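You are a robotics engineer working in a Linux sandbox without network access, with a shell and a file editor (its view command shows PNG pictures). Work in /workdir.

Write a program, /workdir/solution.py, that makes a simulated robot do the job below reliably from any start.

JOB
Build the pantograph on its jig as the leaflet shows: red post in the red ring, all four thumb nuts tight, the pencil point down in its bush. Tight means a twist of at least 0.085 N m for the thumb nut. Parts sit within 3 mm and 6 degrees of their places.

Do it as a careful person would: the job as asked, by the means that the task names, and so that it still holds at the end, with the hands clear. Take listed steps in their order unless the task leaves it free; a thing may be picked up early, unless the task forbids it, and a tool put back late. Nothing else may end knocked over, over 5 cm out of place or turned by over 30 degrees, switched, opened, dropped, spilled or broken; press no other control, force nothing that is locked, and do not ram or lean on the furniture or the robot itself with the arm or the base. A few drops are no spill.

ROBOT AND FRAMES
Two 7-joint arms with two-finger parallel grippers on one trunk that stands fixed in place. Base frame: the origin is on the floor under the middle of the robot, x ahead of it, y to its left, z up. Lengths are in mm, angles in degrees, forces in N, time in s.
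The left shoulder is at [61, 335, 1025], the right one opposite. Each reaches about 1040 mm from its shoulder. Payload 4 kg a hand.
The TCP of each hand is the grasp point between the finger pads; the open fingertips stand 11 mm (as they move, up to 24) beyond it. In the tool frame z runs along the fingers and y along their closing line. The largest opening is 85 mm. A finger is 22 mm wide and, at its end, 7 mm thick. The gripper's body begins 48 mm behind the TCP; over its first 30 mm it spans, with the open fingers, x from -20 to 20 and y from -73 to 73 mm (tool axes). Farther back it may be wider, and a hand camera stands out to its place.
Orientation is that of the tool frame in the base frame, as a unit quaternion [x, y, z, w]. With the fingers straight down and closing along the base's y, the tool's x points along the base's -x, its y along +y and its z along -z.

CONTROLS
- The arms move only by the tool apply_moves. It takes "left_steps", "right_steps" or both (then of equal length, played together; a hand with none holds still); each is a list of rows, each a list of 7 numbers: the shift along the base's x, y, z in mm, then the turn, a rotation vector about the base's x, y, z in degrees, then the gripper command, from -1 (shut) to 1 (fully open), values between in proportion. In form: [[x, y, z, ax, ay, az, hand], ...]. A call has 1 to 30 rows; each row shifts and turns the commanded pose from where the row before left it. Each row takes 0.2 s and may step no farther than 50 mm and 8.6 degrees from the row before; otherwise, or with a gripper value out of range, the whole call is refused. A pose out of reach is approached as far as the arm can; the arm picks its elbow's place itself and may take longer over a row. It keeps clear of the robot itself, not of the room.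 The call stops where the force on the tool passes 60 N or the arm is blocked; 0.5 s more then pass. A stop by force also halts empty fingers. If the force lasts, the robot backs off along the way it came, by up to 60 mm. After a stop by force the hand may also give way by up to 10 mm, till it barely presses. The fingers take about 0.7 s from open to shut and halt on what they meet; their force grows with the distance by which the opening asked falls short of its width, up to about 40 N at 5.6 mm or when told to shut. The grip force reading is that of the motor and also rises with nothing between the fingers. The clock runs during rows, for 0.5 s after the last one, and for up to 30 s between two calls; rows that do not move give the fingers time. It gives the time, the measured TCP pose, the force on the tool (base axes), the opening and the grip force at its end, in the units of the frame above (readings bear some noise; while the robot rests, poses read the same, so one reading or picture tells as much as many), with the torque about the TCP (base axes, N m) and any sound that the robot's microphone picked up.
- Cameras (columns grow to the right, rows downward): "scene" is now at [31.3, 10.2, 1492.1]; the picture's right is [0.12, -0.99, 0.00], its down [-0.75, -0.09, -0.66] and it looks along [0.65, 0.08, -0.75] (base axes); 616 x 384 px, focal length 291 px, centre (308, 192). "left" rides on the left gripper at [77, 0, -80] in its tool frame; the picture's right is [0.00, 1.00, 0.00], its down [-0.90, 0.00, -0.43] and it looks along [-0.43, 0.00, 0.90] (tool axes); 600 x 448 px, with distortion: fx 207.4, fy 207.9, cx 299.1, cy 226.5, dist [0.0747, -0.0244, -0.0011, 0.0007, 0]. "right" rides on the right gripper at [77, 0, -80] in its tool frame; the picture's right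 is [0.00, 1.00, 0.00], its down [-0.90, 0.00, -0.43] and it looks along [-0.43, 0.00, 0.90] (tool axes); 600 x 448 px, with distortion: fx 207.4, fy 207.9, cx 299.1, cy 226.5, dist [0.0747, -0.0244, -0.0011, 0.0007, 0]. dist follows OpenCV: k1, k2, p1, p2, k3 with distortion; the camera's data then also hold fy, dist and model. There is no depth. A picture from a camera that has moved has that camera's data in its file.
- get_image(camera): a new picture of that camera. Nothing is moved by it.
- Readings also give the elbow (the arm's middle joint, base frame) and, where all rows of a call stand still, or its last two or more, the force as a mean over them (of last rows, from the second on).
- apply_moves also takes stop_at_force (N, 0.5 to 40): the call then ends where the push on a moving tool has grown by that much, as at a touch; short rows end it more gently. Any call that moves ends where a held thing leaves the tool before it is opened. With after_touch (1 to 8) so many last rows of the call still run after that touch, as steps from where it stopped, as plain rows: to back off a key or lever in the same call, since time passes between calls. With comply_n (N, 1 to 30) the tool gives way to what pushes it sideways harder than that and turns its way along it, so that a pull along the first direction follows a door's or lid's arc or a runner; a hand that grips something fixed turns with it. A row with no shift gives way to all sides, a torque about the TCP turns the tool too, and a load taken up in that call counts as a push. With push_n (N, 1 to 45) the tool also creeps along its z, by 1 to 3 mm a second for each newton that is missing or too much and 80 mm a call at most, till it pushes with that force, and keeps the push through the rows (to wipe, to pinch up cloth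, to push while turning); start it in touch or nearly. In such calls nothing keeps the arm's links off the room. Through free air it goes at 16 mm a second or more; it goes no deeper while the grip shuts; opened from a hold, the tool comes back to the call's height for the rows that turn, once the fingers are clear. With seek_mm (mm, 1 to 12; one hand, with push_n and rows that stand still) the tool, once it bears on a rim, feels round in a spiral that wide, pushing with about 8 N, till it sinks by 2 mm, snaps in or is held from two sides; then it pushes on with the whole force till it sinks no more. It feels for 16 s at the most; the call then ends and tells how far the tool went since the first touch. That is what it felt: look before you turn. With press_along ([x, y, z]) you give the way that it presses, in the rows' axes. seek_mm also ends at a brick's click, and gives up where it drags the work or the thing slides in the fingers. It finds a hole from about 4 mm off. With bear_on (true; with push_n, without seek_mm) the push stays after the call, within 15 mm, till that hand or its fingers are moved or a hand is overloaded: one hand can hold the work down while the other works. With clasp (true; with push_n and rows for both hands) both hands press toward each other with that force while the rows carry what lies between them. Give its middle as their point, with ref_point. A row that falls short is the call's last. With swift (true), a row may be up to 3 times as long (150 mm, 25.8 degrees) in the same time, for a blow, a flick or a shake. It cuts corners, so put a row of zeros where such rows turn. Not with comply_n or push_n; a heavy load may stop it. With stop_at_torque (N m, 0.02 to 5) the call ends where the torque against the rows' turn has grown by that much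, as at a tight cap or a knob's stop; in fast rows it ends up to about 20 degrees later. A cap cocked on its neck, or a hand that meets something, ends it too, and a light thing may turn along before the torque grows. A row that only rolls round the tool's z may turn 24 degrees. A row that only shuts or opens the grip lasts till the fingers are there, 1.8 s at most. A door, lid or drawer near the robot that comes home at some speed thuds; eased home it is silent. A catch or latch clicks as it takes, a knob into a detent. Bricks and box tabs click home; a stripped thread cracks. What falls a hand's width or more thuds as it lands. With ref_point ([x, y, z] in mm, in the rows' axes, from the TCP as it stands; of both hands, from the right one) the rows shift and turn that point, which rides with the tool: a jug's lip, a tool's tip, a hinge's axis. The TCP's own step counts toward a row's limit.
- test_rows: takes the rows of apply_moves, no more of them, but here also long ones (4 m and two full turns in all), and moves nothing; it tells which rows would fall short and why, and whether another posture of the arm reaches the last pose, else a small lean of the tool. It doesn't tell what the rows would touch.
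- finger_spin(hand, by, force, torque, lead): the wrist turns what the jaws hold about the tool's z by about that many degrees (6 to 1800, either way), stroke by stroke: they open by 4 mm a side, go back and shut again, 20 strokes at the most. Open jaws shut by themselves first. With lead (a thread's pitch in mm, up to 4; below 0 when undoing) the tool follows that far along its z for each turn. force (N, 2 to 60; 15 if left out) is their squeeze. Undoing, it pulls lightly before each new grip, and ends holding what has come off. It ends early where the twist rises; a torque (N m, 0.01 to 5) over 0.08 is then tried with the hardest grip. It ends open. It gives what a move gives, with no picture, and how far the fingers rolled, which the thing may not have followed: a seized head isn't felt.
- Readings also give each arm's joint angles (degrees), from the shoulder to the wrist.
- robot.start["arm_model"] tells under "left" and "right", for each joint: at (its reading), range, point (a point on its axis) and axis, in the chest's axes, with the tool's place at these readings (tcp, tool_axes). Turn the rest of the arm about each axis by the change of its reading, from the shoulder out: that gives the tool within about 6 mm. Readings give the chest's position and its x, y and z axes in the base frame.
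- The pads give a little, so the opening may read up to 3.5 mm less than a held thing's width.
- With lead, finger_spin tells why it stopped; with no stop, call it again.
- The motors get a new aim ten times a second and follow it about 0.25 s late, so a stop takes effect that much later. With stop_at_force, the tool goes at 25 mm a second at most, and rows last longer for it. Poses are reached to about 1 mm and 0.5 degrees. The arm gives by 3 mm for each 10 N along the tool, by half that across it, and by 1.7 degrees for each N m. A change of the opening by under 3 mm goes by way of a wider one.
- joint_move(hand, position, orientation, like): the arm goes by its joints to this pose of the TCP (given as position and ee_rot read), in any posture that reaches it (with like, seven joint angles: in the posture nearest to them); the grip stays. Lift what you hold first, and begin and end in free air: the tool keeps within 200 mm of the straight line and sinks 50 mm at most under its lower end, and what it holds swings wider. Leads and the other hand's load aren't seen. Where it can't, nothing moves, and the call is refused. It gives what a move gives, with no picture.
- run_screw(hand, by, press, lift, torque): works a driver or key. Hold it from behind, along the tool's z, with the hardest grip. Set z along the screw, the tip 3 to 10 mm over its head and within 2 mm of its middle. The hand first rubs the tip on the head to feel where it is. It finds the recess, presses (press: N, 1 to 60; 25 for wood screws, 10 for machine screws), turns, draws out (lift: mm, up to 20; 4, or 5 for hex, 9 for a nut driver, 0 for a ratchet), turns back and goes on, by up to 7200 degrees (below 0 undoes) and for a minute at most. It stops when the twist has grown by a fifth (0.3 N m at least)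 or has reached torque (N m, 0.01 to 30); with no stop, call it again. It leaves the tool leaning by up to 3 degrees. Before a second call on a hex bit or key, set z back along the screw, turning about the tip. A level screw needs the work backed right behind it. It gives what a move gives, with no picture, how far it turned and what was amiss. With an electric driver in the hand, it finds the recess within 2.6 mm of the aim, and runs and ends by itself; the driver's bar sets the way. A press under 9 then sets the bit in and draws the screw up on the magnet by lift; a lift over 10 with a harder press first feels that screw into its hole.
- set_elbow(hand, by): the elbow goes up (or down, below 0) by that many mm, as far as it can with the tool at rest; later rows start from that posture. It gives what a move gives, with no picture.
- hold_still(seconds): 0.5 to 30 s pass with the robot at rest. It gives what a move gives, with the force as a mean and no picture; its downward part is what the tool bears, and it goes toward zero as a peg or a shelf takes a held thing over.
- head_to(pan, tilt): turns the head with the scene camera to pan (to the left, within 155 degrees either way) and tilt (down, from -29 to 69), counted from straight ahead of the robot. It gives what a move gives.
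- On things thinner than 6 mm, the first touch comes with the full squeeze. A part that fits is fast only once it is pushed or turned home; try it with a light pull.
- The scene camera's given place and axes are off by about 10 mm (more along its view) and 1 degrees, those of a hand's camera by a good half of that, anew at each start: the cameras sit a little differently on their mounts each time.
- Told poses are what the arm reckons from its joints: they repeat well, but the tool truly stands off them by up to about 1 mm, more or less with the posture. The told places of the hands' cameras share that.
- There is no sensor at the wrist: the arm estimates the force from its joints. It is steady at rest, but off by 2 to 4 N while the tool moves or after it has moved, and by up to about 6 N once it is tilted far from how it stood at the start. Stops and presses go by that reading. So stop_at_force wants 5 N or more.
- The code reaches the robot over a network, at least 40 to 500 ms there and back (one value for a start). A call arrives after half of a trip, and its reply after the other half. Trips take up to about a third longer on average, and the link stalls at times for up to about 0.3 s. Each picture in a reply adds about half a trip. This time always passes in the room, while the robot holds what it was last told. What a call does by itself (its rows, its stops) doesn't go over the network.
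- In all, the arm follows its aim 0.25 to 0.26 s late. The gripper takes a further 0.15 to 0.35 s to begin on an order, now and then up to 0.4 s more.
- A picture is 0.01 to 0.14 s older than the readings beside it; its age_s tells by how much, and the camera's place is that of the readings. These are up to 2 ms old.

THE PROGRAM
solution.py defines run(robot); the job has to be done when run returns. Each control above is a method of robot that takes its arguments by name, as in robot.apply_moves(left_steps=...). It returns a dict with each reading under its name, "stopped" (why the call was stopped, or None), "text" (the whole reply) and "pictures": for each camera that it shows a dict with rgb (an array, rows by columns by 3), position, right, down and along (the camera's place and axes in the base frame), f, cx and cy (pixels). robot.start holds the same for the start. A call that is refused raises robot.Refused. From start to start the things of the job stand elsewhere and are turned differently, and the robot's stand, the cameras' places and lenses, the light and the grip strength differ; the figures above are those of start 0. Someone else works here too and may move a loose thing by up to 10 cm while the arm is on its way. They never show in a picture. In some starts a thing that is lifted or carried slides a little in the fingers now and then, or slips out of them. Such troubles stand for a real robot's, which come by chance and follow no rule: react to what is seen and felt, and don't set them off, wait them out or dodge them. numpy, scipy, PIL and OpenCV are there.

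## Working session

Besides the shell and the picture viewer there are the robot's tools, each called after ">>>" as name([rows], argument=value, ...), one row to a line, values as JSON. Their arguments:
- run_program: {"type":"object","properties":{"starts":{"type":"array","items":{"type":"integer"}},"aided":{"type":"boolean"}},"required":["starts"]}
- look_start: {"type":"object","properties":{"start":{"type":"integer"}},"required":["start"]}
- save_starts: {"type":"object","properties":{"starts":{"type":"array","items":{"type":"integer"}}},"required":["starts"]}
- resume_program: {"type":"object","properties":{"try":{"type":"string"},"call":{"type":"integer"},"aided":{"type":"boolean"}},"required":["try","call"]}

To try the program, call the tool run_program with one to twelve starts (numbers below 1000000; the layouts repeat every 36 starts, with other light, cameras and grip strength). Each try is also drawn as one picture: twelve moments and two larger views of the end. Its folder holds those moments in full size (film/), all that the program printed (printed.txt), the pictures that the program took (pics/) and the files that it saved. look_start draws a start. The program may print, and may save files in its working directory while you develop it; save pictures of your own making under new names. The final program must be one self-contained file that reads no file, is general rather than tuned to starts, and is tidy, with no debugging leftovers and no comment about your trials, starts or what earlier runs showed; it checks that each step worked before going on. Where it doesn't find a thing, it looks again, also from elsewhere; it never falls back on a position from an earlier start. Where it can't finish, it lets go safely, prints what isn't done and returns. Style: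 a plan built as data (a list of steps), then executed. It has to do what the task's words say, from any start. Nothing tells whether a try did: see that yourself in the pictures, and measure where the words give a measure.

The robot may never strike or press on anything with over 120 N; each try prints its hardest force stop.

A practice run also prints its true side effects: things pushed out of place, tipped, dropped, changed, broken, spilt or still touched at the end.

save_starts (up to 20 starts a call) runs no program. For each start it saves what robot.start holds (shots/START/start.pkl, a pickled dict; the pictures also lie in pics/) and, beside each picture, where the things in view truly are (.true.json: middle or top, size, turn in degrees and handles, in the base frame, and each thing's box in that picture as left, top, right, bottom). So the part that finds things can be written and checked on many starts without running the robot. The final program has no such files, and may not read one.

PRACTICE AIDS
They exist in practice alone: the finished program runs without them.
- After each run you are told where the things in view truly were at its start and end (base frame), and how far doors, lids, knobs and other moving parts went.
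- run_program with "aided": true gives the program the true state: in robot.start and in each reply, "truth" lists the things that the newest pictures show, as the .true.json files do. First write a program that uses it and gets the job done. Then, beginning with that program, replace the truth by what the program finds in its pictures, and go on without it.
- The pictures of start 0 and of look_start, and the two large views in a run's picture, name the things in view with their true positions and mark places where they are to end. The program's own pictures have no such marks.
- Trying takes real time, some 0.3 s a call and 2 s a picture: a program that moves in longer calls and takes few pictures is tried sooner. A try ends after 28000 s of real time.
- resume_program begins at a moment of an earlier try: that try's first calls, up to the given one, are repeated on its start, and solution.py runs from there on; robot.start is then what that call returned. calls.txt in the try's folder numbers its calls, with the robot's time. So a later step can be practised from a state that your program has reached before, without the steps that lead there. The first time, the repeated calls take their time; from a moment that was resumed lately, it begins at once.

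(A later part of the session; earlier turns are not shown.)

View /workdir/m.png

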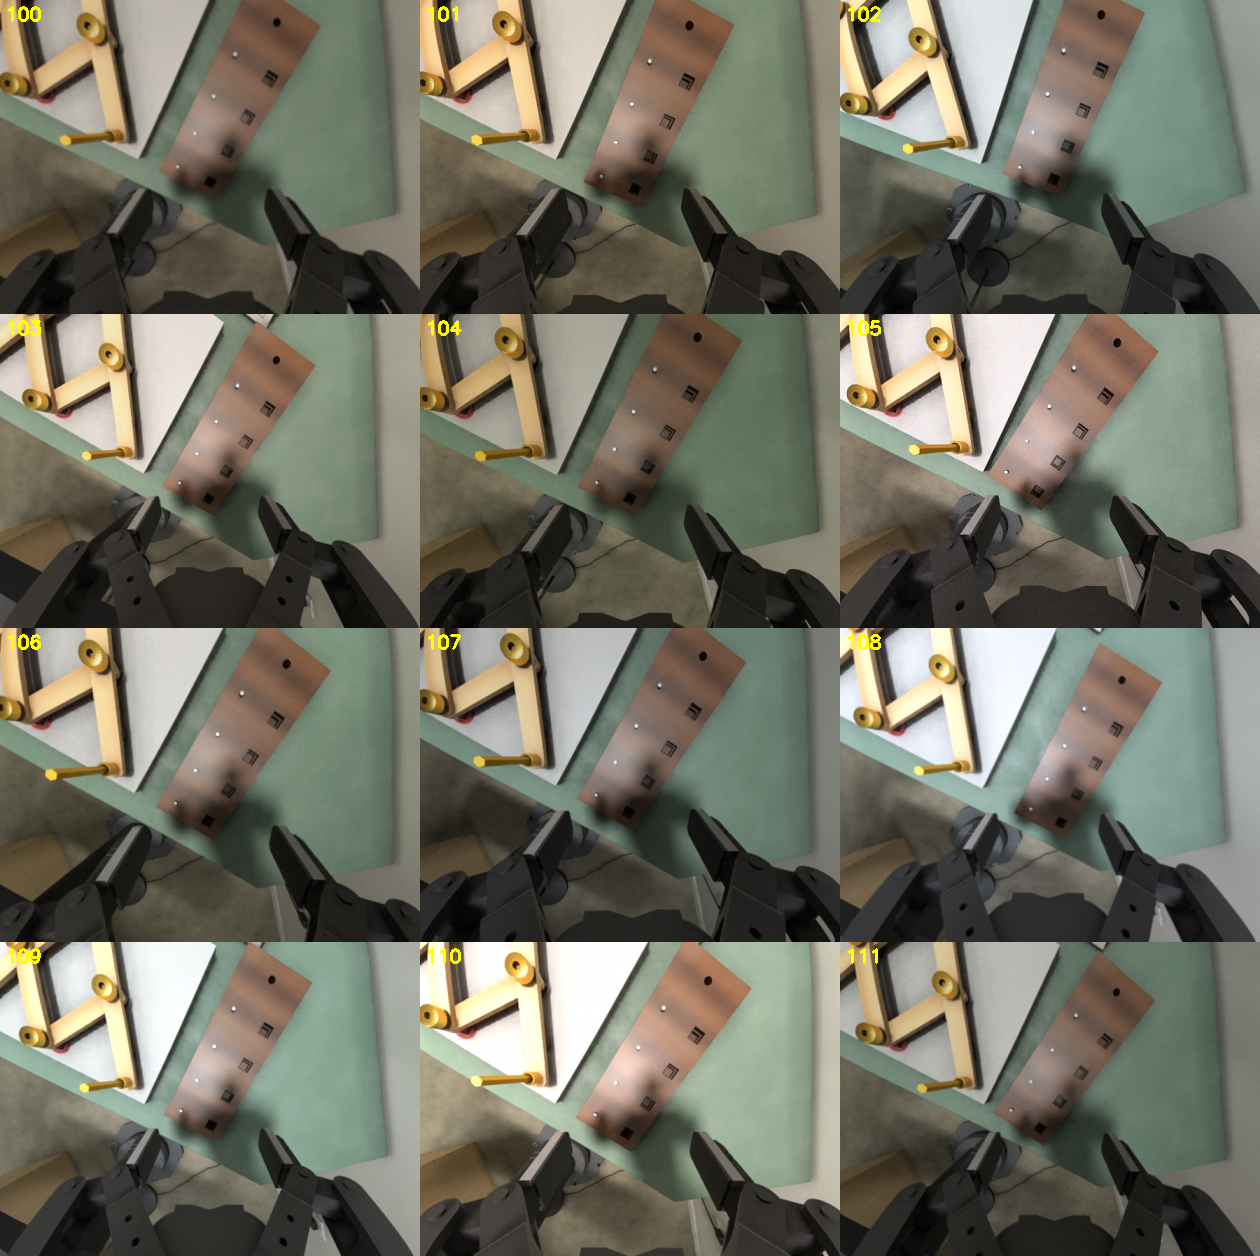

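```bash
cd /workdir; md5sum solution.py; wc -l solution.py; ls runs | tail -15; ls runs/028_start100; ls runs/028_start100/pics | grep png | head -60 | tr '\n' ' '; cat runs/028_start100/printed.txt | head -40
```

```text
42e5e8d4f7a77d77d4b071f17264a641  solution.py
1739 solution.py
025_start40
026_start40
027_start40
028_start100
028_start101
028_start102
028_start103
028_start104
028_start105
028_start106
028_start107
028_start108
028_start109
028_start110
028_start111
calls.txt
film
film.png
pics
printed.txt
solution.py
000_left.png 000_right.png 000_scene.png 004_left.png 006_left.png 009_left.png 011_left.png 014_left.png 016_left.png 020_left.png 029_right.png 033_right.png 037_right.png 040_right.png 043_right.png 047_right.png 054_right.png 056_right.png 059_right.png 061_right.png 064_right.png 066_right.png 070_left.png 073_left.png 075_left.png 077_left.png 081_right.png 083_right.png 086_right.png 090_right.png 106_right.png 109_right.png 113_left.png 126_left.png 128_left.png 132_right.png 144_right.png 146_right.png 149_right.png 163_right.png 167_right.png 170_left.png 183_left.png 185_left.png 187_left.png 199_left.png 201_left.png 203_left.png 215_left.png 218_left.png 220_left.png 232_left.png 234_left.png 238_right.png 249_right.png 252_right.png 290_right.png 292_right.png 295_left.png 307_left.png The pantograph is built.
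```

```bash
cd /workdir; wc -l src/*.py; cat src/a_head.py
```

```text
  103 src/a_head.py
  180 src/b_arm.py
  226 src/c_shape.py
  188 src/d_view.py
   61 src/e_room.py
  203 src/f_find.py
  238 src/g_plan.py
   70 src/h_calib.py
  176 src/i_bench.py
  294 src/j_job.py
 1739 total
"""Build the pantograph on its jig.

Both hand cameras are calibrated on the jig. Every part is then found in pictures, gripped in a way that
clears the bench and that the arm can also reach at the part's place, set in by feel, and checked.
Lengths are in mm and angles in degrees; poses are 4x4 matrices in the frame of the jig, whose
origin is the middle of the red ring, with x toward the far pocket and z up.
"""
from collections import Counter, namedtuple
from contextlib import suppress
from functools import cached_property, lru_cache, partial
from itertools import product

import cv2
import numpy as np
from scipy import ndimage
from scipy.spatial.transform import Rotation
from scipy.stats import qmc

X, Y, Z = np.eye(3)
DOWN = np.diag([-1.0, 1.0, -1.0])


class Trouble(Exception):
    """An attempt went wrong; its task may look again and retry."""


class NoWay(Trouble):
    """The hand cannot get to a pose from where it is."""


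class NoRoom(Trouble):
    """A part cannot be gripped where it lies."""


class Slipped(Trouble):
    """What the fingers held did not go along with them."""


# ---------------------------------------------------------------- geometry

def unit(v):
    return v / (np.linalg.norm(v, axis=-1, keepdims=True) + 1e-12)


def turn(vector):
    """Rotation matrix of a rotation vector in degrees."""
    return Rotation.from_rotvec(np.asarray(vector, float), degrees=True).as_matrix()


def turn_of(matrix):
    return Rotation.from_matrix(matrix).as_rotvec(degrees=True)


def frame(position=(0, 0, 0), rotation=np.eye(3)):
    position, rotation = np.asarray(position, float), np.asarray(rotation)
    pose = np.zeros(np.broadcast_shapes(position.shape[:-1], rotation.shape[:-2]) + (4, 4))
    pose[..., :3, :3], pose[..., :3, 3], pose[..., 3, 3] = rotation, position, 1
    return pose


def inverse(pose):
    return np.linalg.inv(pose)


def carry(pose, points):
    """Points given in the frame of a pose (or of many poses), in the outer frame."""
    points = np.asarray(points, float)
    if points.ndim == 1:
        return pose[..., :3, :3] @ points + pose[..., :3, 3]
    return points @ np.swapaxes(pose[..., :3, :3], -1, -2) + pose[..., None, :3, 3]


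def shifted(pose, by):
    return frame(by) @ pose


def spun(pose, about, vector):
    """A pose turned about a fixed point."""
    return frame(about, turn(vector)) @ frame(-np.asarray(about)) @ pose


def wrap(angle, period=360):
    return (angle + period / 2) % period - period / 2


def heading(vector):
    return np.degrees(np.arctan2(vector[..., 1], vector[..., 0]))


def angle_between(a, b):
    return np.degrees(np.arccos(np.clip((unit(a) * unit(b)).sum(-1), -1, 1)))


def pointing(toward=0, lean=0, roll=0):
    """Fingers down, tipped by `lean` toward a heading; at a roll of 180 the camera is on the upper side."""
    return turn(Z * toward) @ turn(-Y * lean) @ DOWN @ turn(Z * roll)


def swing_twist(rotation):
    """Split a tool orientation into a tilt from straight down and a turn about the vertical."""
    swing = unit(np.cross(-Z, rotation[:, 2])) * angle_between(-Z, rotation[:, 2])
    return swing, heading((turn(-swing) @ rotation @ DOWN)[:, 0])
```

```bash
cd /workdir; cat src/j_job.py
```

```text
# ---------------------------------------------------------------- building

NUT_TRAVEL = 6.0  # from resting on the stud to seated, at a pitch of 1 mm
TIGHT = 0.11  # N m; leaves a margin for the noise of the reading


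class Builder(Bench):
    """The skills that the plan calls."""

    def __init__(self, robot):
        super().__init__(robot)
        self.carried = None

    def choose_move(self, part):
        self.know_table()
        things = [thing for thing in self.loose if thing.shape is part.shape]
        in_the_way = [thing for thing in things if part.distance(thing.cloud).min() < 8]
        if not things:
            raise Trouble(f"no loose {KINDS[part.shape].name} is to be seen")
        move = best_move(self.arms, {thing: self.terrain(thing) for thing in in_the_way or things}, part)
        if move.cost >= FUTILE:
            self.shove(move.thing)
            raise NoRoom(f"the {KINDS[part.shape].name} had to be shoved into the open first")
        return move

    def shove(self, thing):
        """Slide a thing that cannot be gripped where it lies into the open."""
        arm, tool, shift = plan_shove(self.arms, thing, self.terrain(thing))
        self.travel(arm, shifted(tool, Z * HOVER), 0)
        arm.move(shifted(tool, Z * 25), step=10, rest=1)
        if not arm.feel(-Z * 32) or arm.pose[2, 3] > tool[2, 3] + 4:
            raise Trouble(f"the fingers did not come down as they should at the {KINDS[thing.shape].name}")
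        arm.wipe(shift)

    def pick(self, move):
        """Look once more from just above the thing, go down round it and shut the fingers."""
        arm, thing, name = move.arm, move.thing, KINDS[move.thing.shape].name
        terrain, tool = self.terrain(thing), thing.pose @ move.hold
        hovers = np.array([tool @ frame(-Z * HOVER), shifted(tool, Z * HOVER)])
        gap = opening(terrain, tool[None], move.width)[1][0]
        hover = hovers[np.argmin(terrain.crowding(hovers, gap) + [0, 1])]
        self.travel(arm, hover, gap)
        if not self.confirm(thing, arm.look()):
            if not self.confirm(thing, self.look_at(arm, thing.middle, 150 + thing.shape.radius / 2)):
                raise Trouble(f"the {name} is no longer where it was")
            self.travel(arm, hover, gap)
        tool = thing.pose @ move.hold
        arm.move(raised(tool, arm.aim[2, 3]), step=15)
        arm.move(shifted(tool, Z * 22), step=10, rest=1)
        if arm.feel(-Z * 22, 8, 4):
            if arm.aim[2, 3] > tool[2, 3] + 2:
                raise Trouble(f"the fingers met something over the {name}")
            arm.move(shifted(arm.aim, Z * 0.7))
        arm.grip(0)
        self.check_held(move)
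        self.carried = move

    def confirm(self, thing, view):
        """Whether a picture shows a thing where it was thought to lie; if so, it also tells the place more exactly."""
        found = fit(thing.shape, thing.pose, [view], GROUNDED, (6, 4, 3, 2, 1.5), self.screens(thing))
        if found.score < 0.33 or np.linalg.norm(carry(found.pose, thing.shape.heart) - thing.heart) > 5:
            return False
        thing.pose = found.pose
        return True

    @staticmethod
    def check_held(move):
        """On the way to its place a part has to be held by the very faces that were meant."""
        if not (move.width - 2.2 if move.final else EMPTY) < move.arm.width < move.width + 2.2:
            raise Trouble(f"the {KINDS[move.thing.shape].name} is not rightly between the fingers")

    def put(self, move):
        """Carry the thing to the end of a move, lower it by feel and let go."""
        arm, thing, tool = move.arm, move.thing, move.end @ move.hold
        terrain = self.terrain(thing)
        depth = max(0, -terrain.headroom(carry(move.end, thing.shape.cloud), 9)[0])
        self.travel(arm, shifted(tool, Z * (depth + 7)), move=move)
        self.check_held(move)
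        arm.move(shifted(tool, Z * (depth + 7)), rest=1)
        arm.feel(-Z * (depth + 7 + (4 if thing.shape is NUT else 0.5)), 7)
        if move.final or depth > 3:
            self.work_in(arm, KINDS[thing.shape], tool[2, 3], depth)
        self.carried, thing.pose = None, move.end
        arm.grip(opening(terrain, tool[None], move.width)[1][0])
        arm.move(shifted(arm.aim, Z * HOVER), step=9, rest=2)

    @staticmethod
    def work_in(arm, kind, height, depth):
        """If the hand has stopped short of a height, feel round till the part goes in; it has a depth to sink."""
        if arm.pose[2, 3] > height + depth + 3:
            raise Trouble(f"something is in the way of the {kind.name}")
        for radius in (3, 5, 3):
            before = arm.pose[2, 3]
            if before < height + kind.leeway or arm.seek(radius) and arm.pose[2, 3] > before - 1:
                break
        if arm.pose[2, 3] > height + max(3.5, depth / 2):
            raise Trouble(f"the {kind.name} does not go in")

    def inspect(self, part):
        """The part as slanting views from both sides show it in or over its place; None if it is not there."""
        def rise(found):
            return found.pose[2, 3] - part.pose[2, 3]

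        def fits(changes, slack):
            found = [fit(part.shape, part.pose @ change, views, slack, (5, 4, 3, 2, 1.5), screens, camera_slack=0.45)
                     for change in changes]
            return [each if rise(each) > -4.5 else each._replace(score=0) for each in found]

        views = [self.look_at(self.busy, part.middle, 170 + part.shape.radius / 2, slant=slant) for slant in (-35, 35)]
        screens = near(part, [JIG, *JIG_FITTINGS, *self.built])
        best = max(fits(frame(Z * [[0], [6], [12]]), SEATED), key=lambda found: found.score - abs(rise(found)) / 50)
        if best.score < 0.6:
            best = best_of([best, *fits(KINDS[part.shape].hangs, FREE)])
        return identify(Thing(part.shape, best.pose), views) if best.score > 0.5 else None

    def set_in(self, part, again=False):
        """Bring a part to its place and see that it sits there."""
        seen = self.inspect(part) if again else None
        if not sits(seen, part):
            self.bring(part, seen)
        self.built.append(part)

    def bring(self, part, stray):
        """Move a loose thing to a part's place, with new grips on the way if need be; a stray one is already near."""
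        if stray:
            self.survey([stray])
        for _ in range(4):
            move = self.choose_move(part)
            self.pick(move)
            self.put(move)
            if move.final:
                break
            if move.vague:
                self.survey()
        if not (move.final and sits(self.inspect(part), part)):
            raise Trouble(f"the {KINDS[part.shape].name} does not sit in its place")
        self.loose.remove(move.thing)

    def fasten(self, nut, again=False):
        """Set a thumb nut on its stud, run it down and tighten it."""
        self.built = [part for part in self.built if part is not nut]
        resting, halfway = (Thing(NUT, shifted(nut.pose, Z * NUT_TRAVEL * share)) for share in (1, 0.5))
        seen = self.inspect(halfway) if again else None
        if not sits(seen, halfway, NUT_TRAVEL):
            self.bring(resting, seen)
        self.built.append(nut)
        self.screw(nut)

    def screw(self, nut):
        """Run a nut down with a light grip, which slips on a seated nut, and then tighten it."""
        self.know_table()
        cost, arm, arc, angle = plan_stroke(self.arms, self.terrain(nut), nut)
        if cost > FUTILE:
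            raise NoRoom("there is no room to turn the thumb nut")
        self.travel(arm, shifted(arc[0], Z * 24), NUT_OPEN)
        arm.move(shifted(arc[0], Z * 24))
        if arm.feel(-Z * 24, 8, 4):
            raise Trouble("the fingers met something over the thumb nut")
        for turns in (NUT_TRAVEL + 0.4, 1.5, 1.5, 3):
            try:
                for _ in range(int(np.ceil(turns * 360 / angle))):
                    arm.glide(arm.rows(arc, NUT_LIGHT) + arm.rows(arc[::-1], NUT_OPEN))
            except Slipped:
                rewind(arm, arc)
            tight = self.tighten(arm, nut, arc)
            if tight:
                break
        arm.move(shifted(arm.aim, Z * HOVER), step=9)
        if not (tight and sits(self.inspect(nut), nut)):
            raise Trouble("the thumb nut does not come tight on its seat")

    def tighten(self, arm, nut, arc):
        """Whether the nut comes to stand a good twist three times.

        The twist varies as the pads slide over the knurl, so several angles are tried, and then the best one again.
        """
        twists = {}
        for angle in (32, 24, 16, 28, 20, 12, *[None] * 6):
            angle = angle or max(twists, key=lambda tried: np.mean(twists[tried]))
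            twists.setdefault(angle, []).append(self.twist(arm, nut, angle))
            rewind(arm, arc)
            if sum(twist > TIGHT for each in twists.values() for twist in each) == 3:
                return True
        return False

    def twist(self, arm, nut, angle):
        """Turn on with the hardest grip; the twist is what the wrist sheds as the fingers open."""
        def torque():
            first = arm.read("torque")[2]
            self.link.call("hold_still", seconds=0.5)
            return (first + arm.read("torque")[2]) / 2

        if abs(arm.grip(0) - NUT_WIDTH) > 2.2:
            raise Trouble("the thumb nut is not between the fingers")
        with suppress(Slipped):
            arm.glide(arm.rows(spun(arm.aim, nut.middle, -Z * np.arange(4, angle + 1, 4)[:, None])))
        loaded = torque()
        arm.grip(NUT_OPEN)
        return loaded - torque()

    def recover(self):
        """After a trouble: put down what is held, lift the hand clear and forget where things lay."""
        arm, move = self.busy, self.carried
        if move and arm.grip(0) > EMPTY:
            try:
                self.put(to_spare(move._replace(width=round(arm.width)), self.terrain(move.thing)))
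            except Trouble:
                if arm.grip(0) > EMPTY:
                    arm.feel(-Z * (arm.aim[2, 3] - TABLE), 7, 4)
        self.carried, self.loose = None, None
        arm.grip(min(max(arm.gap, arm.width + 6), WIDEST))
        arm.move(raised(arm.aim, min(arm.aim[2, 3] + HOVER, 120)), step=9)


def sits(seen, part, within=3):
    return seen is not None and np.linalg.norm(seen.middle - part.middle) < within \
        and np.linalg.norm(turn_of(seen.pose[:3, :3] @ part.pose[:3, :3].T)) < 5


def rewind(arm, arc):
    """Open the fingers and go back along an arc to its beginning."""
    reached = np.argmin(np.linalg.norm(arc - arm.aim, axis=(1, 2)))
    arm.glide(arm.rows([arm.aim, *through([arm.aim, arc[reached]]), *arc[reached::-1]], NUT_OPEN))


# ---------------------------------------------------------------- the plan

def post_at(shape, joint):
    return Thing(shape, frame([*JOINTS[joint], -14]))


def bar_between(shape, start, end, height):
    return Thing(shape, frame([*np.add(start, end) / 2, height], turn(Z * heading(np.subtract(end, start)))))


class Task:
    """Something to do: in words, and as a skill of the builder with its arguments."""

    def __init__(self, words, skill, *arguments):
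        self.words, self.skill, self.arguments = words, skill, arguments


LOWER, UPPER = 10, 16

# The steps of the leaflet. Within a step the order of the tasks is free.
PLAN = [
    [Task("find the jig", Builder.locate_jig)],
    [Task("set the red post in the red ring", Builder.set_in, post_at(RED_POST, "ring")),
     *(Task(f"set a black post in the {joint} pocket", Builder.set_in, post_at(BLACK_POST, joint))
       for joint in ("far", "left", "right"))],
    [Task("lay the plain long bar on the pivot, the left post and the far post", Builder.set_in,
          bar_between(LONG_BAR, PIVOT, JOINTS["far"], LOWER)),
     Task("lay a short bar on the red post and the right post", Builder.set_in,
          bar_between(SHORT_BAR, JOINTS["ring"], JOINTS["right"], LOWER))],
    [Task("lay a short bar on the red post and the left post", Builder.set_in,
          bar_between(SHORT_BAR, JOINTS["ring"], JOINTS["left"], UPPER)),
     Task("lay the long bar with the bush on the far post and the right post", Builder.set_in,
          bar_between(BUSH_BAR, JOINTS["far"], BUSH, UPPER))],
    [Task(f"screw a thumb nut tight on the {joint} post", Builder.fasten, Thing(NUT, frame([*place, 23])))
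     for joint, place in JOINTS.items()],
    [Task("set the pencil in the bush, point down", Builder.set_in, Thing(PENCIL, frame([*BUSH, 0])))],
]
ATTEMPTS = 8


def carry_out(builder, step):
    """Try each task of a step till its check says that it is done; return those that are not."""
    todo, troubles = list(step), Counter()
    while todo and troubles[todo[0]] < ATTEMPTS:
        task = todo[0]
        try:
            if troubles[task]:
                builder.recover()
            task.skill(builder, *task.arguments, again=troubles[task] > 0)
            todo.pop(0)
        except Trouble as trouble:
            print(f"Trying to {task.words}: {trouble}.")
            troubles[task] += 1
            if isinstance(trouble, NoRoom):
                todo.append(todo.pop(0))
    return todo


def run(robot):
    builder, undone = Builder(robot), []
    for step in PLAN:
        undone += step if undone else carry_out(builder, step)
    try:
        if undone:
            builder.recover()
        builder.use(None)
    except Trouble as trouble:
        print(f"Taking the hands away: {trouble}.")
    print(f"Not done: {'; '.join(task.words for task in undone)}." if undone else "The pantograph is built.")
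```

```bash
cd /workdir; cat src/i_bench.py src/f_find.py
```

```text
# ---------------------------------------------------------------- moving and looking at the bench

STATIONS = {"left": [(100, 40), (-20, 100), (90, 200), (90, 330)],
            "right": [(90, -60), (-20, -40), (10, -190), (30, -330), (160, -290), (150, -190)]}
HOVER, HIGHEST_LIFT = 45, 200
SEARCH_AREA = (-100, -520), (330, 580)
UNSEEN = [Thing(Shape(box((-67, 260), y, (TABLE, top), 1e3))) for y, top in (((-520, 580), 46), ((-520, -130), 75))]


def raised(pose, height):
    return shifted(pose, Z * max(height - pose[2, 3], 0))


def arch(heights):
    """The lowest line over some heights that never bends upward."""
    corners = [0]
    while corners[-1] < len(heights) - 1:
        rises = heights[corners[-1] + 1:] - heights[corners[-1]]
        corners.append(corners[-1] + 1 + np.argmax(rises / np.arange(1, len(rises) + 1)))
    return np.interp(np.arange(len(heights)), corners, heights[corners])


class Bench:
    """The arms, the things that lie loose (None while they have to be looked for) and the parts built in."""

    def __init__(self, robot):
        self.link = Link(robot)
        self.arms = [Arm(self.link, name) for name in ("left", "right")]
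        self.busy, self.loose, self.built, self.views, self.surveys = None, None, [], [], 0

    def things(self, without=None):
        return [thing for thing in (self.loose or []) + self.built if thing is not without]

    def terrain(self, without=None):
        return Terrain(self.things(without), unseen_room() if self.loose is None else bare_room())

    def use(self, arm):
        """Only one arm at a time works over the table."""
        if self.busy not in (arm, None):
            self.travel(self.busy, parked(self.busy), WIDEST)
        self.busy = arm

    def route(self, arm, goal, points, terrain):
        """Poses that arch over whatever stands in the way, no higher than needed; by way of the jig if need be."""
        start = arm.aim
        hub, limit = [20, 30 * arm.side, max(start[2, 3], goal[2, 3])], max(1.2, arm.strain(start) + 0.05)
        for margin, turns in product((8, 2), ([], [start[:3, :3], goal[:3, :3]], [pointing(0, 0, 180)])):
            path = np.array(arm.sweep([*(frame(hub, each) for each in turns), goal], 30))
            lifts = np.maximum(terrain.shortfall(path, points, margin), 0)
            lifts[0] = lifts[0] if lifts[0] < HIGHEST_LIFT else HOVER  # what leans on a wall may slide up it
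            path[:, 2, 3] = arch(path[:, 2, 3] + ndimage.maximum_filter1d(lifts, 3))
            if lifts.max() < HIGHEST_LIFT and arm.strain(path).max() < limit:
                return list(path)
        raise NoWay(f"the {arm.name} hand has no clear way")

    def travel(self, arm, goal, gap=None, move=None):
        """Up, across and down to a pose; `move` tells what the hand carries."""
        self.use(arm)
        arm.raise_elbow()
        gap = arm.gap if gap is None else gap
        points = np.vstack(hand_points(round(move.width if move else gap)))
        if move:
            points = np.vstack([points, carry(inverse(move.hold), move.thing.shape.cloud)])
        stops = self.route(arm, goal, points, self.terrain(move and move.thing))
        up = through([arm.aim, stops[0], stops[0]], 15) if stops[0][2, 3] > arm.aim[2, 3] + 1 else []
        down = through([stops[-1], stops[-1], goal], 15) if stops[-1][2, 3] > goal[2, 3] + 1 else []
        arm.glide(arm.rows(up) + arm.rows(through(stops) + down + [goal] * 2, gap))
        arm.true_up()

    def look_at(self, arm, target, distance, lean=15, roll=180, slant=0):
        poses = viewpoints(arm, np.asarray(target, float), distance, lean, roll, slant)
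        for pose in poses[self.terrain().shortfall(poses, np.vstack(hand_points(round(WIDEST))), 15) < -8][:20]:
            with suppress(NoWay):
                self.travel(arm, pose, WIDEST)
                return arm.look()
        raise NoWay(f"the {arm.name} camera finds no place to look from")

    def locate_jig(self, again=False):
        """Find the jig with the left camera, and then with both cameras more exactly."""
        left, right = self.arms
        if not again:
            self.busy = left
            right.glide(right.rows(right.sweep([parked(right)])))
        self.use(left)
        left.move_origin(inverse(left.origin))
        left.move_origin(find_jig(left))
        self.calibrate(left)
        right.move_origin(inverse(right.origin) @ left.origin)
        self.calibrate(right)

    def calibrate(self, arm):
        """Find the camera's error and the jig's frame from several views, and the jig's height by a touch."""
        views = [self.look_at(arm, JIG_MARKS.middle, distance, lean, roll)
                 for lean, roll, distance in CALIBRATION_VIEWS]
        adjust(arm, views, 8, (16, 12, 9, 6, 4, 3, 2, 2))
        self.travel(arm, frame([15, 45 * arm.side, tip_reach(0) + 8], pointing(0, 0, 180)), 0)
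        touched, height = arm.feel(-Z * 18, step=1.5), arm.pose[2, 3] - tip_reach(0)
        arm.move(shifted(arm.aim, Z * 20), step=10)
        if not touched or height > 6:
            raise Trouble("the jig's top was not felt where it was seen")
        arm.move_origin(frame(Z * height))
        if adjust(arm, views, 0.05, (4, 3, 2, 1.5, 1.5)) < 0.55:
            raise Trouble(f"the {arm.name} camera's pictures of the jig do not agree")
        balance(arm, views)
        self.views += views

    def know_table(self):
        if self.loose is None:
            self.survey()

    def survey(self, known=()):
        """Look over the whole table, each time from other places, and find all that is not built in or known."""
        aside = turn(Z * 140 * self.surveys) @ X * 25 * (self.surveys > 0)
        views, self.views, self.loose, self.surveys = self.views, [], None, self.surveys + 1
        for arm in sorted(self.arms, key=lambda arm: arm is not self.busy):
            views += [self.look_at(arm, level([spot], TABLE)[0] + aside, 250, 15, 180 + aside[1])
                      for spot in STATIONS[arm.name]]
        votes, self.loose = Votes(views, *SEARCH_AREA), list(known)
        for search in SEARCHES:
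            wanted = search.most - sum(TWINS.get(part.shape, part.shape) is search.shape for part in self.things())
            found = find(search, votes, self.obstacles()) if wanted else []
            self.loose += self.sift(found, wanted, search, views) if search.shape.radius < 50 else found[:wanted]
        for thing in self.loose[len(known):]:
            self.ground(thing, views)

    def sift(self, candidates, wanted, search, views):
        """Keep the likeliest small things; a doubtful or tilted one counts only as close pictures show it anew."""
        kept = []
        for number, thing in enumerate(candidates[:wanted + 3]):
            if len(kept) < wanted:
                known, plain = self.obstacles() + kept, angle_between(thing.pose[:3, 2], Z) < 1
                sure = thing.score > (0.75 if not lies_square(thing.pose) else 0.45 if plain else 0.55)
                if sure and not any(overlap(thing, other) for other in kept):
                    kept.append(thing)
                else:
                    kept += self.look_closer(thing, search, views, known, kept + candidates[number:])
        return kept

    def look_closer(self, thing, search, views, known, unlisted):
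        """What close pictures show where a thing seemed to be; on its way the hand also avoids some unlisted things."""
        arm, close = self.arms[int(thing.middle[1] < 60)], []
        listed, self.loose = self.loose, self.loose + unlisted
        for lean, roll in ((20, 110), (35, 180), (20, 250)):
            with suppress(NoWay):
                close.append(self.look_at(arm, thing.middle, 160, lean, roll))
        self.loose = listed
        close += nearest_views(views, thing.middle, 4 - len(close))
        votes, poses = Votes(close, thing.middle[:2] - 45, thing.middle[:2] + 45), [thing.pose]
        for ways in (search.stances, LEANING):
            poses += [other.pose for other in find(search._replace(most=1, stances=ways), votes, known)
                      if np.linalg.norm(other.middle - thing.middle) < 25]
        best = identify(settle(thing.shape, poses, close, near(thing, known)), close)
        return [best] if best.score > 0.4 and not any(overlap(best, other) for other in known) else []

    def ground(self, thing, views):
        """A thing rests on what is under it, which tells its height, and thereby also which way up a nut is."""
        cloud = thing.cloud
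        drop = self.terrain(thing).headroom(cloud[cloud[:, 2] < cloud[:, 2].min() + 1], 0)[0]
        if lies_square(thing.pose) and abs(drop) < 9:
            pose = shifted(thing.pose, -Z * drop)
            thing.pose = best_of(fit(thing.shape, way, nearest_views(views, thing.middle, 5), GROUNDED, (3, 2, 1.5),
                                     self.screens(thing))
                                 for way in [pose] + [pose @ overturned(NUT)] * (thing.shape is NUT)).pose

    def obstacles(self):
        return [JIG, *JIG_FITTINGS, *self.things()]

    def screens(self, thing):
        return near(thing, self.obstacles())


@lru_cache(maxsize=None)
def unseen_room():
    return Terrain(UNSEEN, bare_room())


# ---------------------------------------------------------------- finding the parts

Search = namedtuple("Search", "shape colour stances most tries least")
FLAT, FREE = (6, 6, 3, 0.02, 0.02, 10), (4, 4, 4, 8, 8, 8)
GROUNDED, SEATED = (3, 3, 0.1, 0.02, 0.02, 4), (1.5, 1.5, 6, 3, 3, 3)
TWINS = {RED_POST: BLACK_POST, BUSH_BAR: LONG_BAR}
FLOORS = (TABLE, 0, 18)
CHANCE = 0.2  # the score of an outline that is laid on nothing in particular


def attitudes(tilt, period=360, step=30, roll=0):
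    """The orientations of a thing that is tilted toward one heading after another."""
    return [turn(Z * yaw) @ turn(-X * tilt) @ turn(Z * roll) for yaw in range(0, period, step)]


def overturned(shape):
    """The pose, in its own frame, of a part that is turned end for end."""
    return spun(np.eye(4), shape.middle, X * 180)


def stances(tilts, period, step, supports, roll=0):
    """Ways in which a thing may rest: its orientation and the height of what bears it."""
    return [stance for tilt in tilts for stance in product(attitudes(tilt, period, step, roll), supports)]


SEARCHES = [
    Search(BOARD, "brown", stances([0], 180, 4, [TABLE]), 1, 3, 0.4),
    Search(LONG_BAR, "wood", stances([0], 180, 3, (TABLE, -4, 12)), 2, 4, 0.55),
    Search(SHORT_BAR, "wood", stances([0], 180, 5, (TABLE, -4, 12)), 2, 4, 0.55),
    Search(REST, "brown", stances([0], 180, 4, [TABLE]), 1, 3, 0.25),
    Search(NUT, "yellow", stances([0], 1, 1, FLOORS) + stances([90], 360, 30, FLOORS), 4, 40, 0.45),
    Search(PENCIL, "yellow", stances([0], 1, 1, (TABLE + 5, 0)) + stances([90], 360, 6, FLOORS)
           + stances([8, 16, 25, 35], 360, 15, [TABLE + 5]) + stances([66, 78, 102, 114], 360, 8, (TABLE, 0)),
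           1, 6, 0.5),
    Search(BLACK_POST, "post", stances([0], 90, 30, FLOORS) + stances([90], 360, 20, FLOORS)
           + stances([52], 360, 20, [TABLE]) + stances([80], 360, 20, [TABLE], roll=45), 4, 60, 0.3),
]
LEANING = [stance for roll in (0, 30, 60) for stance in stances((35, 45, 57, 68, 80), 360, 15, [TABLE], roll)]


def mean_colours(views, points):
    """What the views together show at points, and their summed weight."""
    total, weights = 0, 1e-6
    for view in views:
        colours, weight = view.colours_at(points)
        total, weights = total + colours * weight[..., None], weights + weight
    return total / weights[..., None], weights


class Votes:
    """The colours that several views show at the points of a grid, layer by layer."""

    PITCH, RISE = 2.5, 4

    def __init__(self, views, low, high):
        self.views, self.low, self.layers = views, np.array(low, float), {}
        self.grid = np.stack(np.meshgrid(*(np.arange(a, b, self.PITCH) for a, b in zip(low, high)), indexing="ij"), -1)

    def layer(self, z):
        number = round(z / self.RISE)
        if number not in self.layers:
            points = np.dstack([self.grid, np.full(self.grid.shape[:2], number * self.RISE)])
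            self.layers[number] = mean_colours(self.views, points)[0].astype(np.float32)
        return self.layers[number]

    def mean_over(self, cells, offsets, channel):
        """The mean of a colour over a pattern of points, for the pattern set at each cell."""
        steps = np.round(offsets[:, :2] / self.PITCH).astype(int)
        total = 0
        for (dx, dy), z in zip(steps, offsets[:, 2]):
            rows, columns = (cells[:, 0] + dx).clip(0, len(self.grid) - 1), cells[:, 1] + dy
            total = total + self.layer(z)[rows, columns.clip(0, self.grid.shape[1] - 1), channel]
        return total / len(offsets)

    def guesses(self, search):
        """Poses at which the thing's colour fills its shape and ends at its outline, the likeliest first."""
        channel, shape, found = COLOURS.index(search.colour), search.shape, []
        inside, around = shape.probes
        anchor = inside[np.argmin(np.linalg.norm(inside - inside.mean(0), axis=1))]
        for rotation, support in search.stances:
            heights = shape.corners @ rotation[2]
            pose = frame(Z * (support - heights.min()) - rotation @ anchor * [1, 1, 0], rotation)
            cells = np.argwhere(self.layer(carry(pose, anchor)[2])[..., channel] > 0.3)
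            filled = self.mean_over(cells, carry(pose, inside), channel)
            cells, filled = cells[filled > 0.3], filled[filled > 0.3]
            if len(cells):
                beside = np.isinf(shape.entry(shape.middle + 1e4 * rotation[2], around))
                beside &= (around @ rotation[2] > heights.min()) & (around @ rotation[2] < heights.max() + 3)
                scores = filled - self.mean_over(cells, carry(pose, around[beside][:60]), channel)
                while scores.max() > 0.2:
                    best = np.argmax(scores)
                    found.append((scores[best], shifted(pose, [*self.grid[tuple(cells[best])], 0])))
                    scores[np.linalg.norm(cells - cells[best], axis=1) < max(5, shape.radius / 8)] = 0
        return [Thing(shape, pose) for _, pose in sorted(found, key=lambda guess: -guess[0])]


def nearest_views(views, point, count):
    usable = [view for view in views if view.shows(view.project(point[None]))[0]]
    return sorted(usable, key=lambda view: np.linalg.norm(view.pose[:3, 3] - point))[:count]


def overlap(thing, other):
    """Whether two things would share much of their room."""
    if np.linalg.norm(thing.middle - other.middle) > thing.shape.radius + other.shape.radius:
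        return False
    if thing.shape is other.shape and np.linalg.norm(thing.heart - other.heart) < 12.5:
        return True
    if other.distance(carry(thing.pose, thing.shape.top)[None])[0] < -3.5:
        return True
    return any((b.distance(carry(a.pose, a.shape.probes[0])) < 0).mean() > 0.15
               for a, b in ((thing, other), (other, thing)))


def on_table(point):
    return DESK.distance(level([point[:2]], TABLE - 15))[0] < 5 and LEAFLET.distance(point[None])[0] > 0


def near(thing, things):
    """The other things that may screen a thing."""
    return [other for other in things
            if other is not thing and other.distance(thing.middle[None])[0] < thing.shape.radius + 40]


def best_of(fits):
    return max(fits, key=lambda found: found.score)


def tilt_of(pose):
    """How far a pose is from upright or flat."""
    return abs(wrap(angle_between(pose[:3, 2], Z), 90))


def lies_square(pose):
    return tilt_of(pose) < 0.5


def settle(shape, poses, views, screens):
    """Fit a thing from some poses, and keep the fit that the most edges speak for.

    A tilt has to agree clearly better with the pictures, the more so where there is nothing to lean on.
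    """
    def evidence(found):
        thing = Thing(shape, found.pose)
        flank = thing.cloud[thing.cloud[:, 2] > thing.cloud[:, 2].min() + 5]
        propped = any(other.distance(flank).min() < 3 for other in screens)
        doubt = 0 if lies_square(found.pose) else 0.05 if propped else 0.2
        return (found.score - CHANCE - doubt - any(overlap(thing, other) for other in screens)) * found.count

    fit_flat, fits = partial(fit, shape, views=views, slack=FLAT, reaches=(5, 4, 3, 2, 1.5), screens=screens), []
    for pose in poses:
        fits.append(fit_flat(pose))
        for _ in range((fits[-1].score > CHANCE) * (1 if lies_square(pose) else 2)):
            free = fit(shape, fits[-1].pose, views, FREE, (4, 3, 2, 2, 1.5), screens)
            fits += [free] * bool(np.radians(tilt_of(free.pose)) * shape.radius > 2)
    best = max(fits, key=evidence)
    if 1 < angle_between(best.pose[:3, 2], Z) < 45:
        best = max(best, fit_flat(upright(best.pose)), key=evidence)
    return Thing(shape, best.pose, best.score)


def find(search, votes, known):
    """The things of one kind that the views show, other than the known ones; the likeliest first."""
    shape, groups, things = search.shape, [], []
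    for guess in votes.guesses(search):
        group = next((group for group in groups if np.linalg.norm(group[0].heart - guess.heart) < 13), None)
        if (group is None or len(group) < search.tries) and on_table(guess.heart) \
                and not any(overlap(guess, other) for other in known):
            groups.append([guess]) if group is None else group.append(guess)
    for group in groups:
        if len(things) > 1 + 3 * search.most or any(sure.score > 0.7 and overlap(group[0], sure) for sure in things):
            continue
        views, screens = nearest_views(votes.views, group[0].heart, 5), near(group[0], known)
        rough = sorted((fit(shape, guess.pose, views[:3], FLAT, (5, 3), screens) for guess in group),
                       key=lambda found: (CHANCE - found.score) * found.count)
        if isinstance(shape, Bar) and rough[0].score > 0.4:
            rough = [best_of(fit(shape, rough[0].pose @ frame(X * slide), views, FLAT, (4, 2), screens)
                             for slide in range(-36, 37, 6))]
        things.append(settle(shape, [found.pose for found in rough[:4]], views, screens))
    accepted = []
    for thing in sorted(things, key=lambda thing: -thing.score):
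        if thing.score > search.least and not any(overlap(thing, other) for other in known + accepted):
            accepted.append(thing)
    return [identify(thing, votes.views) for thing in accepted]


def identify(thing, views):
    """Tell the red post from the black ones, the bar with the bush from the plain one, and the pencil's ends apart."""
    def share(colour, points):
        return mean_colours(views, carry(thing.pose, points))[0][:, COLOURS.index(colour)].mean()

    if thing.shape is BLACK_POST and share("red", level(circle(6) * 3, 14)) > 0.3:
        thing.shape = RED_POST
    if thing.shape is PENCIL:
        shaft = Z * np.arange(0, 9, 2)[:, None]
        if share("yellow", shaft + Z * 74) < 0.6 * share("yellow", shaft + Z * 55):
            thing.pose = thing.pose @ overturned(PENCIL)
    if thing.shape is LONG_BAR:
        ends = [share("yellow", level(circle(8) * 5.5 + [100 * end, 0], 15)) for end in (1, -1)]
        if max(ends) > 0.3:
            thing.shape, thing.pose = BUSH_BAR, thing.pose @ frame(rotation=turn(Z * 180 * np.argmax(ends)))
    return thing
```

View /workdir/runs/028_start111/film.png

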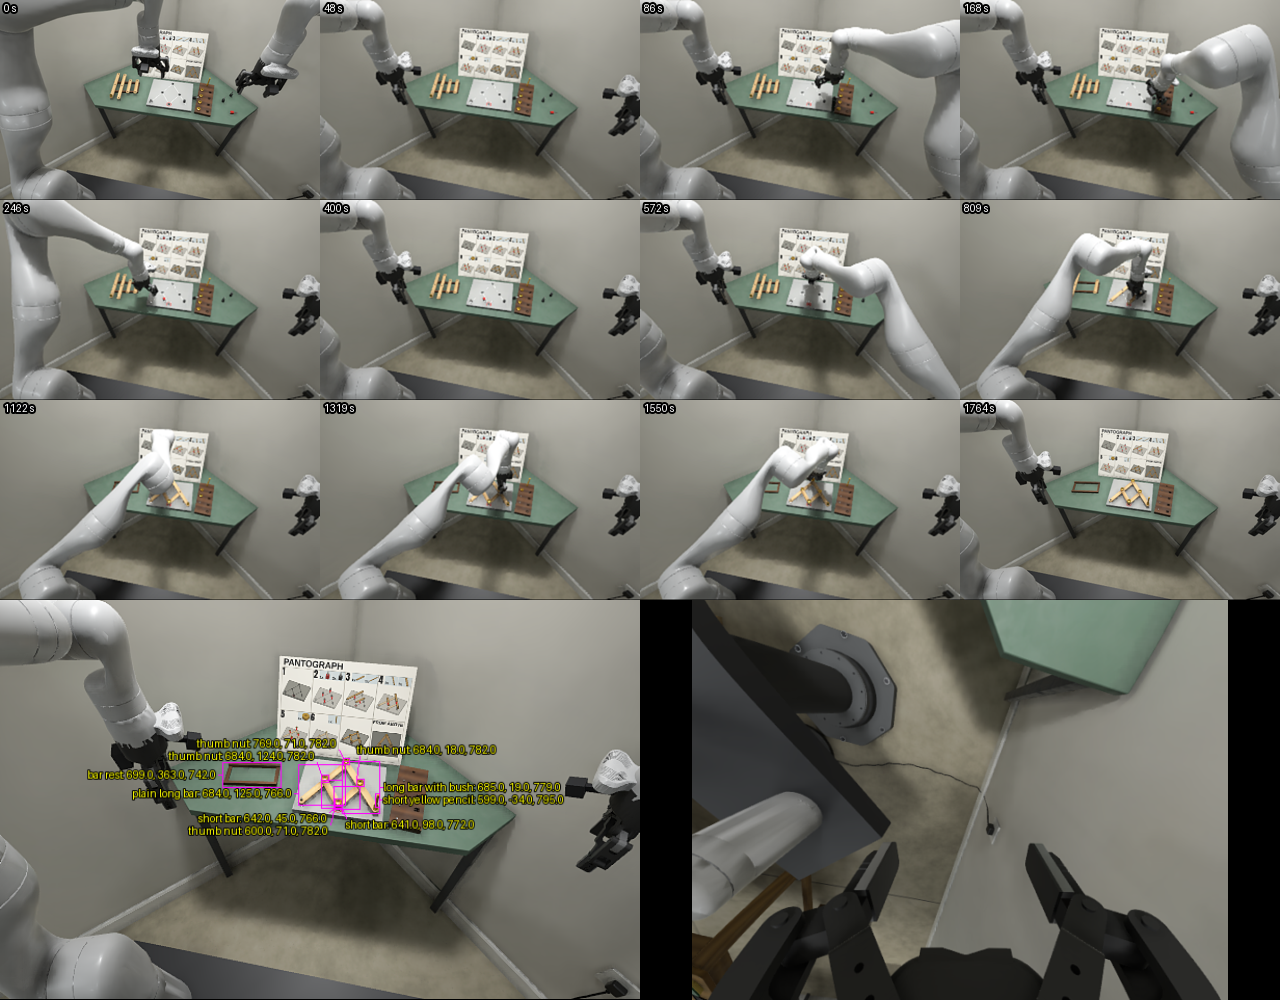

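```bash
cd /workdir; sed -n '1,3p;100,104p' runs/028_start100/calls.txt | cut -c1-260; ls runs/028_start100/pics | grep json | head -3; cat runs/028_start100/pics/109_right.json | head -c 900; echo; cat runs/028_start111/printed.txt; cat runs/028_start106/printed.txt
```

```text
1 3.9 s apply_moves
2 9.0 s apply_moves
3 9.4 s get_image
100 257.9 s get_image
101 260.9 s apply_moves
102 261.3 s get_image
103 267.8 s apply_moves
104 271.9 s apply_moves
000_left.json
000_right.json
000_scene.json
{"position": [665.1, -4.7, 911.7], "right": [0.5963, -0.8028, -0.0005], "down": [-0.7894, -0.5864, 0.1822], "along": [-0.1466, -0.1083, -0.9832], "f": 207.4, "cx": 299.1, "cy": 226.5, "fy": 207.9, "dist": [0.0747, -0.0244, -0.0011, 0.0007, 0], "model": "radial", "age_s": 0.024}
Trying to set the red post in the red ring: the red post is no longer where it was.
Trying to set the red post in the red ring: the red post is not rightly between the fingers.
Trying to set the red post in the red ring: the red post is not rightly between the fingers.
Trying to set a black post in the right pocket: the black post does not sit in its place.
The pantograph is built.
Trying to screw a thumb nut tight on the ring post: stopped in row 9 (right hand): the held thing left the tool; the commanded pose is now the measured one.
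The pantograph is built.
```

```bash
cd /workdir; cat > /tmp/redcheck.py <<'EOF'
import glob, cv2, numpy as np
from scipy import ndimage
tiles=[]
for s in range(100,112):
    best=None
    for f in sorted(glob.glob(f'runs/028_start{s}/pics/*_[lr]*.png')):
        im=cv2.imread(f); b,g,r=[im[...,i].astype(float) for i in range(3)]
        red=(r>1.7*g)&(r>1.7*b)&(r>90)
        wood=(r>150)&(r>1.25*b)&(g>0.68*r)&(g<0.93*r)
        lab,n=ndimage.label(ndimage.binary_dilation(red,iterations=3))
        if not n: continue
        sz=ndimage.sum(red,lab,range(1,n+1)); k=np.argmax(sz)
        if sz[k]<250: continue
        y,x=map(int,ndimage.center_of_mass(red&(lab==k+1)))
        if not(50<x<550 and 50<y<398): continue
        if wood[y-50:y+50,x-50:x+50].sum()<60: best=(f,x,y,im)
    f,x,y,im=best
    t=cv2.resize(im[y-50:y+50,x-50:x+50],(260,260),interpolation=cv2.INTER_CUBIC)
    cv2.putText(t,f'{s} '+f.split('/')[-1][:-4],(4,16),0,0.5,(0,255,255),1)
    tiles.append(t)
cv2.imwrite('redcheck.png',np.vstack([np.hstack(tiles[i:i+4]) for i in (0,4,8)]))
EOF
python3 /tmp/redcheck.py
```

```text
Traceback (most recent call last):
  File "/tmp/redcheck.py", line 17, in <module>
    f,x,y,im=best
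    ^^^^^^^^
TypeError: cannot unpack non-iterable NoneType object
```

View /workdir/redcheck.png

```text
The path /workdir/redcheck.png does not exist. Please provide a valid path.
```

```bash
cd /workdir; sed -i 's/red=(r>1.7\*g)&(r>1.7\*b)&(r>90)/red=(r>1.5*g)\&(r>1.4*b)\&(r>110)\&(g<1.15*b+8)/; s/sz\[k\]<250/sz[k]<120/; s/sum()<60/sum()<250/' /tmp/redcheck.py; python3 /tmp/redcheck.py; ls -la redcheck.png
```

```text
-rw-r--r-- 1 agent agent 796429 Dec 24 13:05 redcheck.png
```

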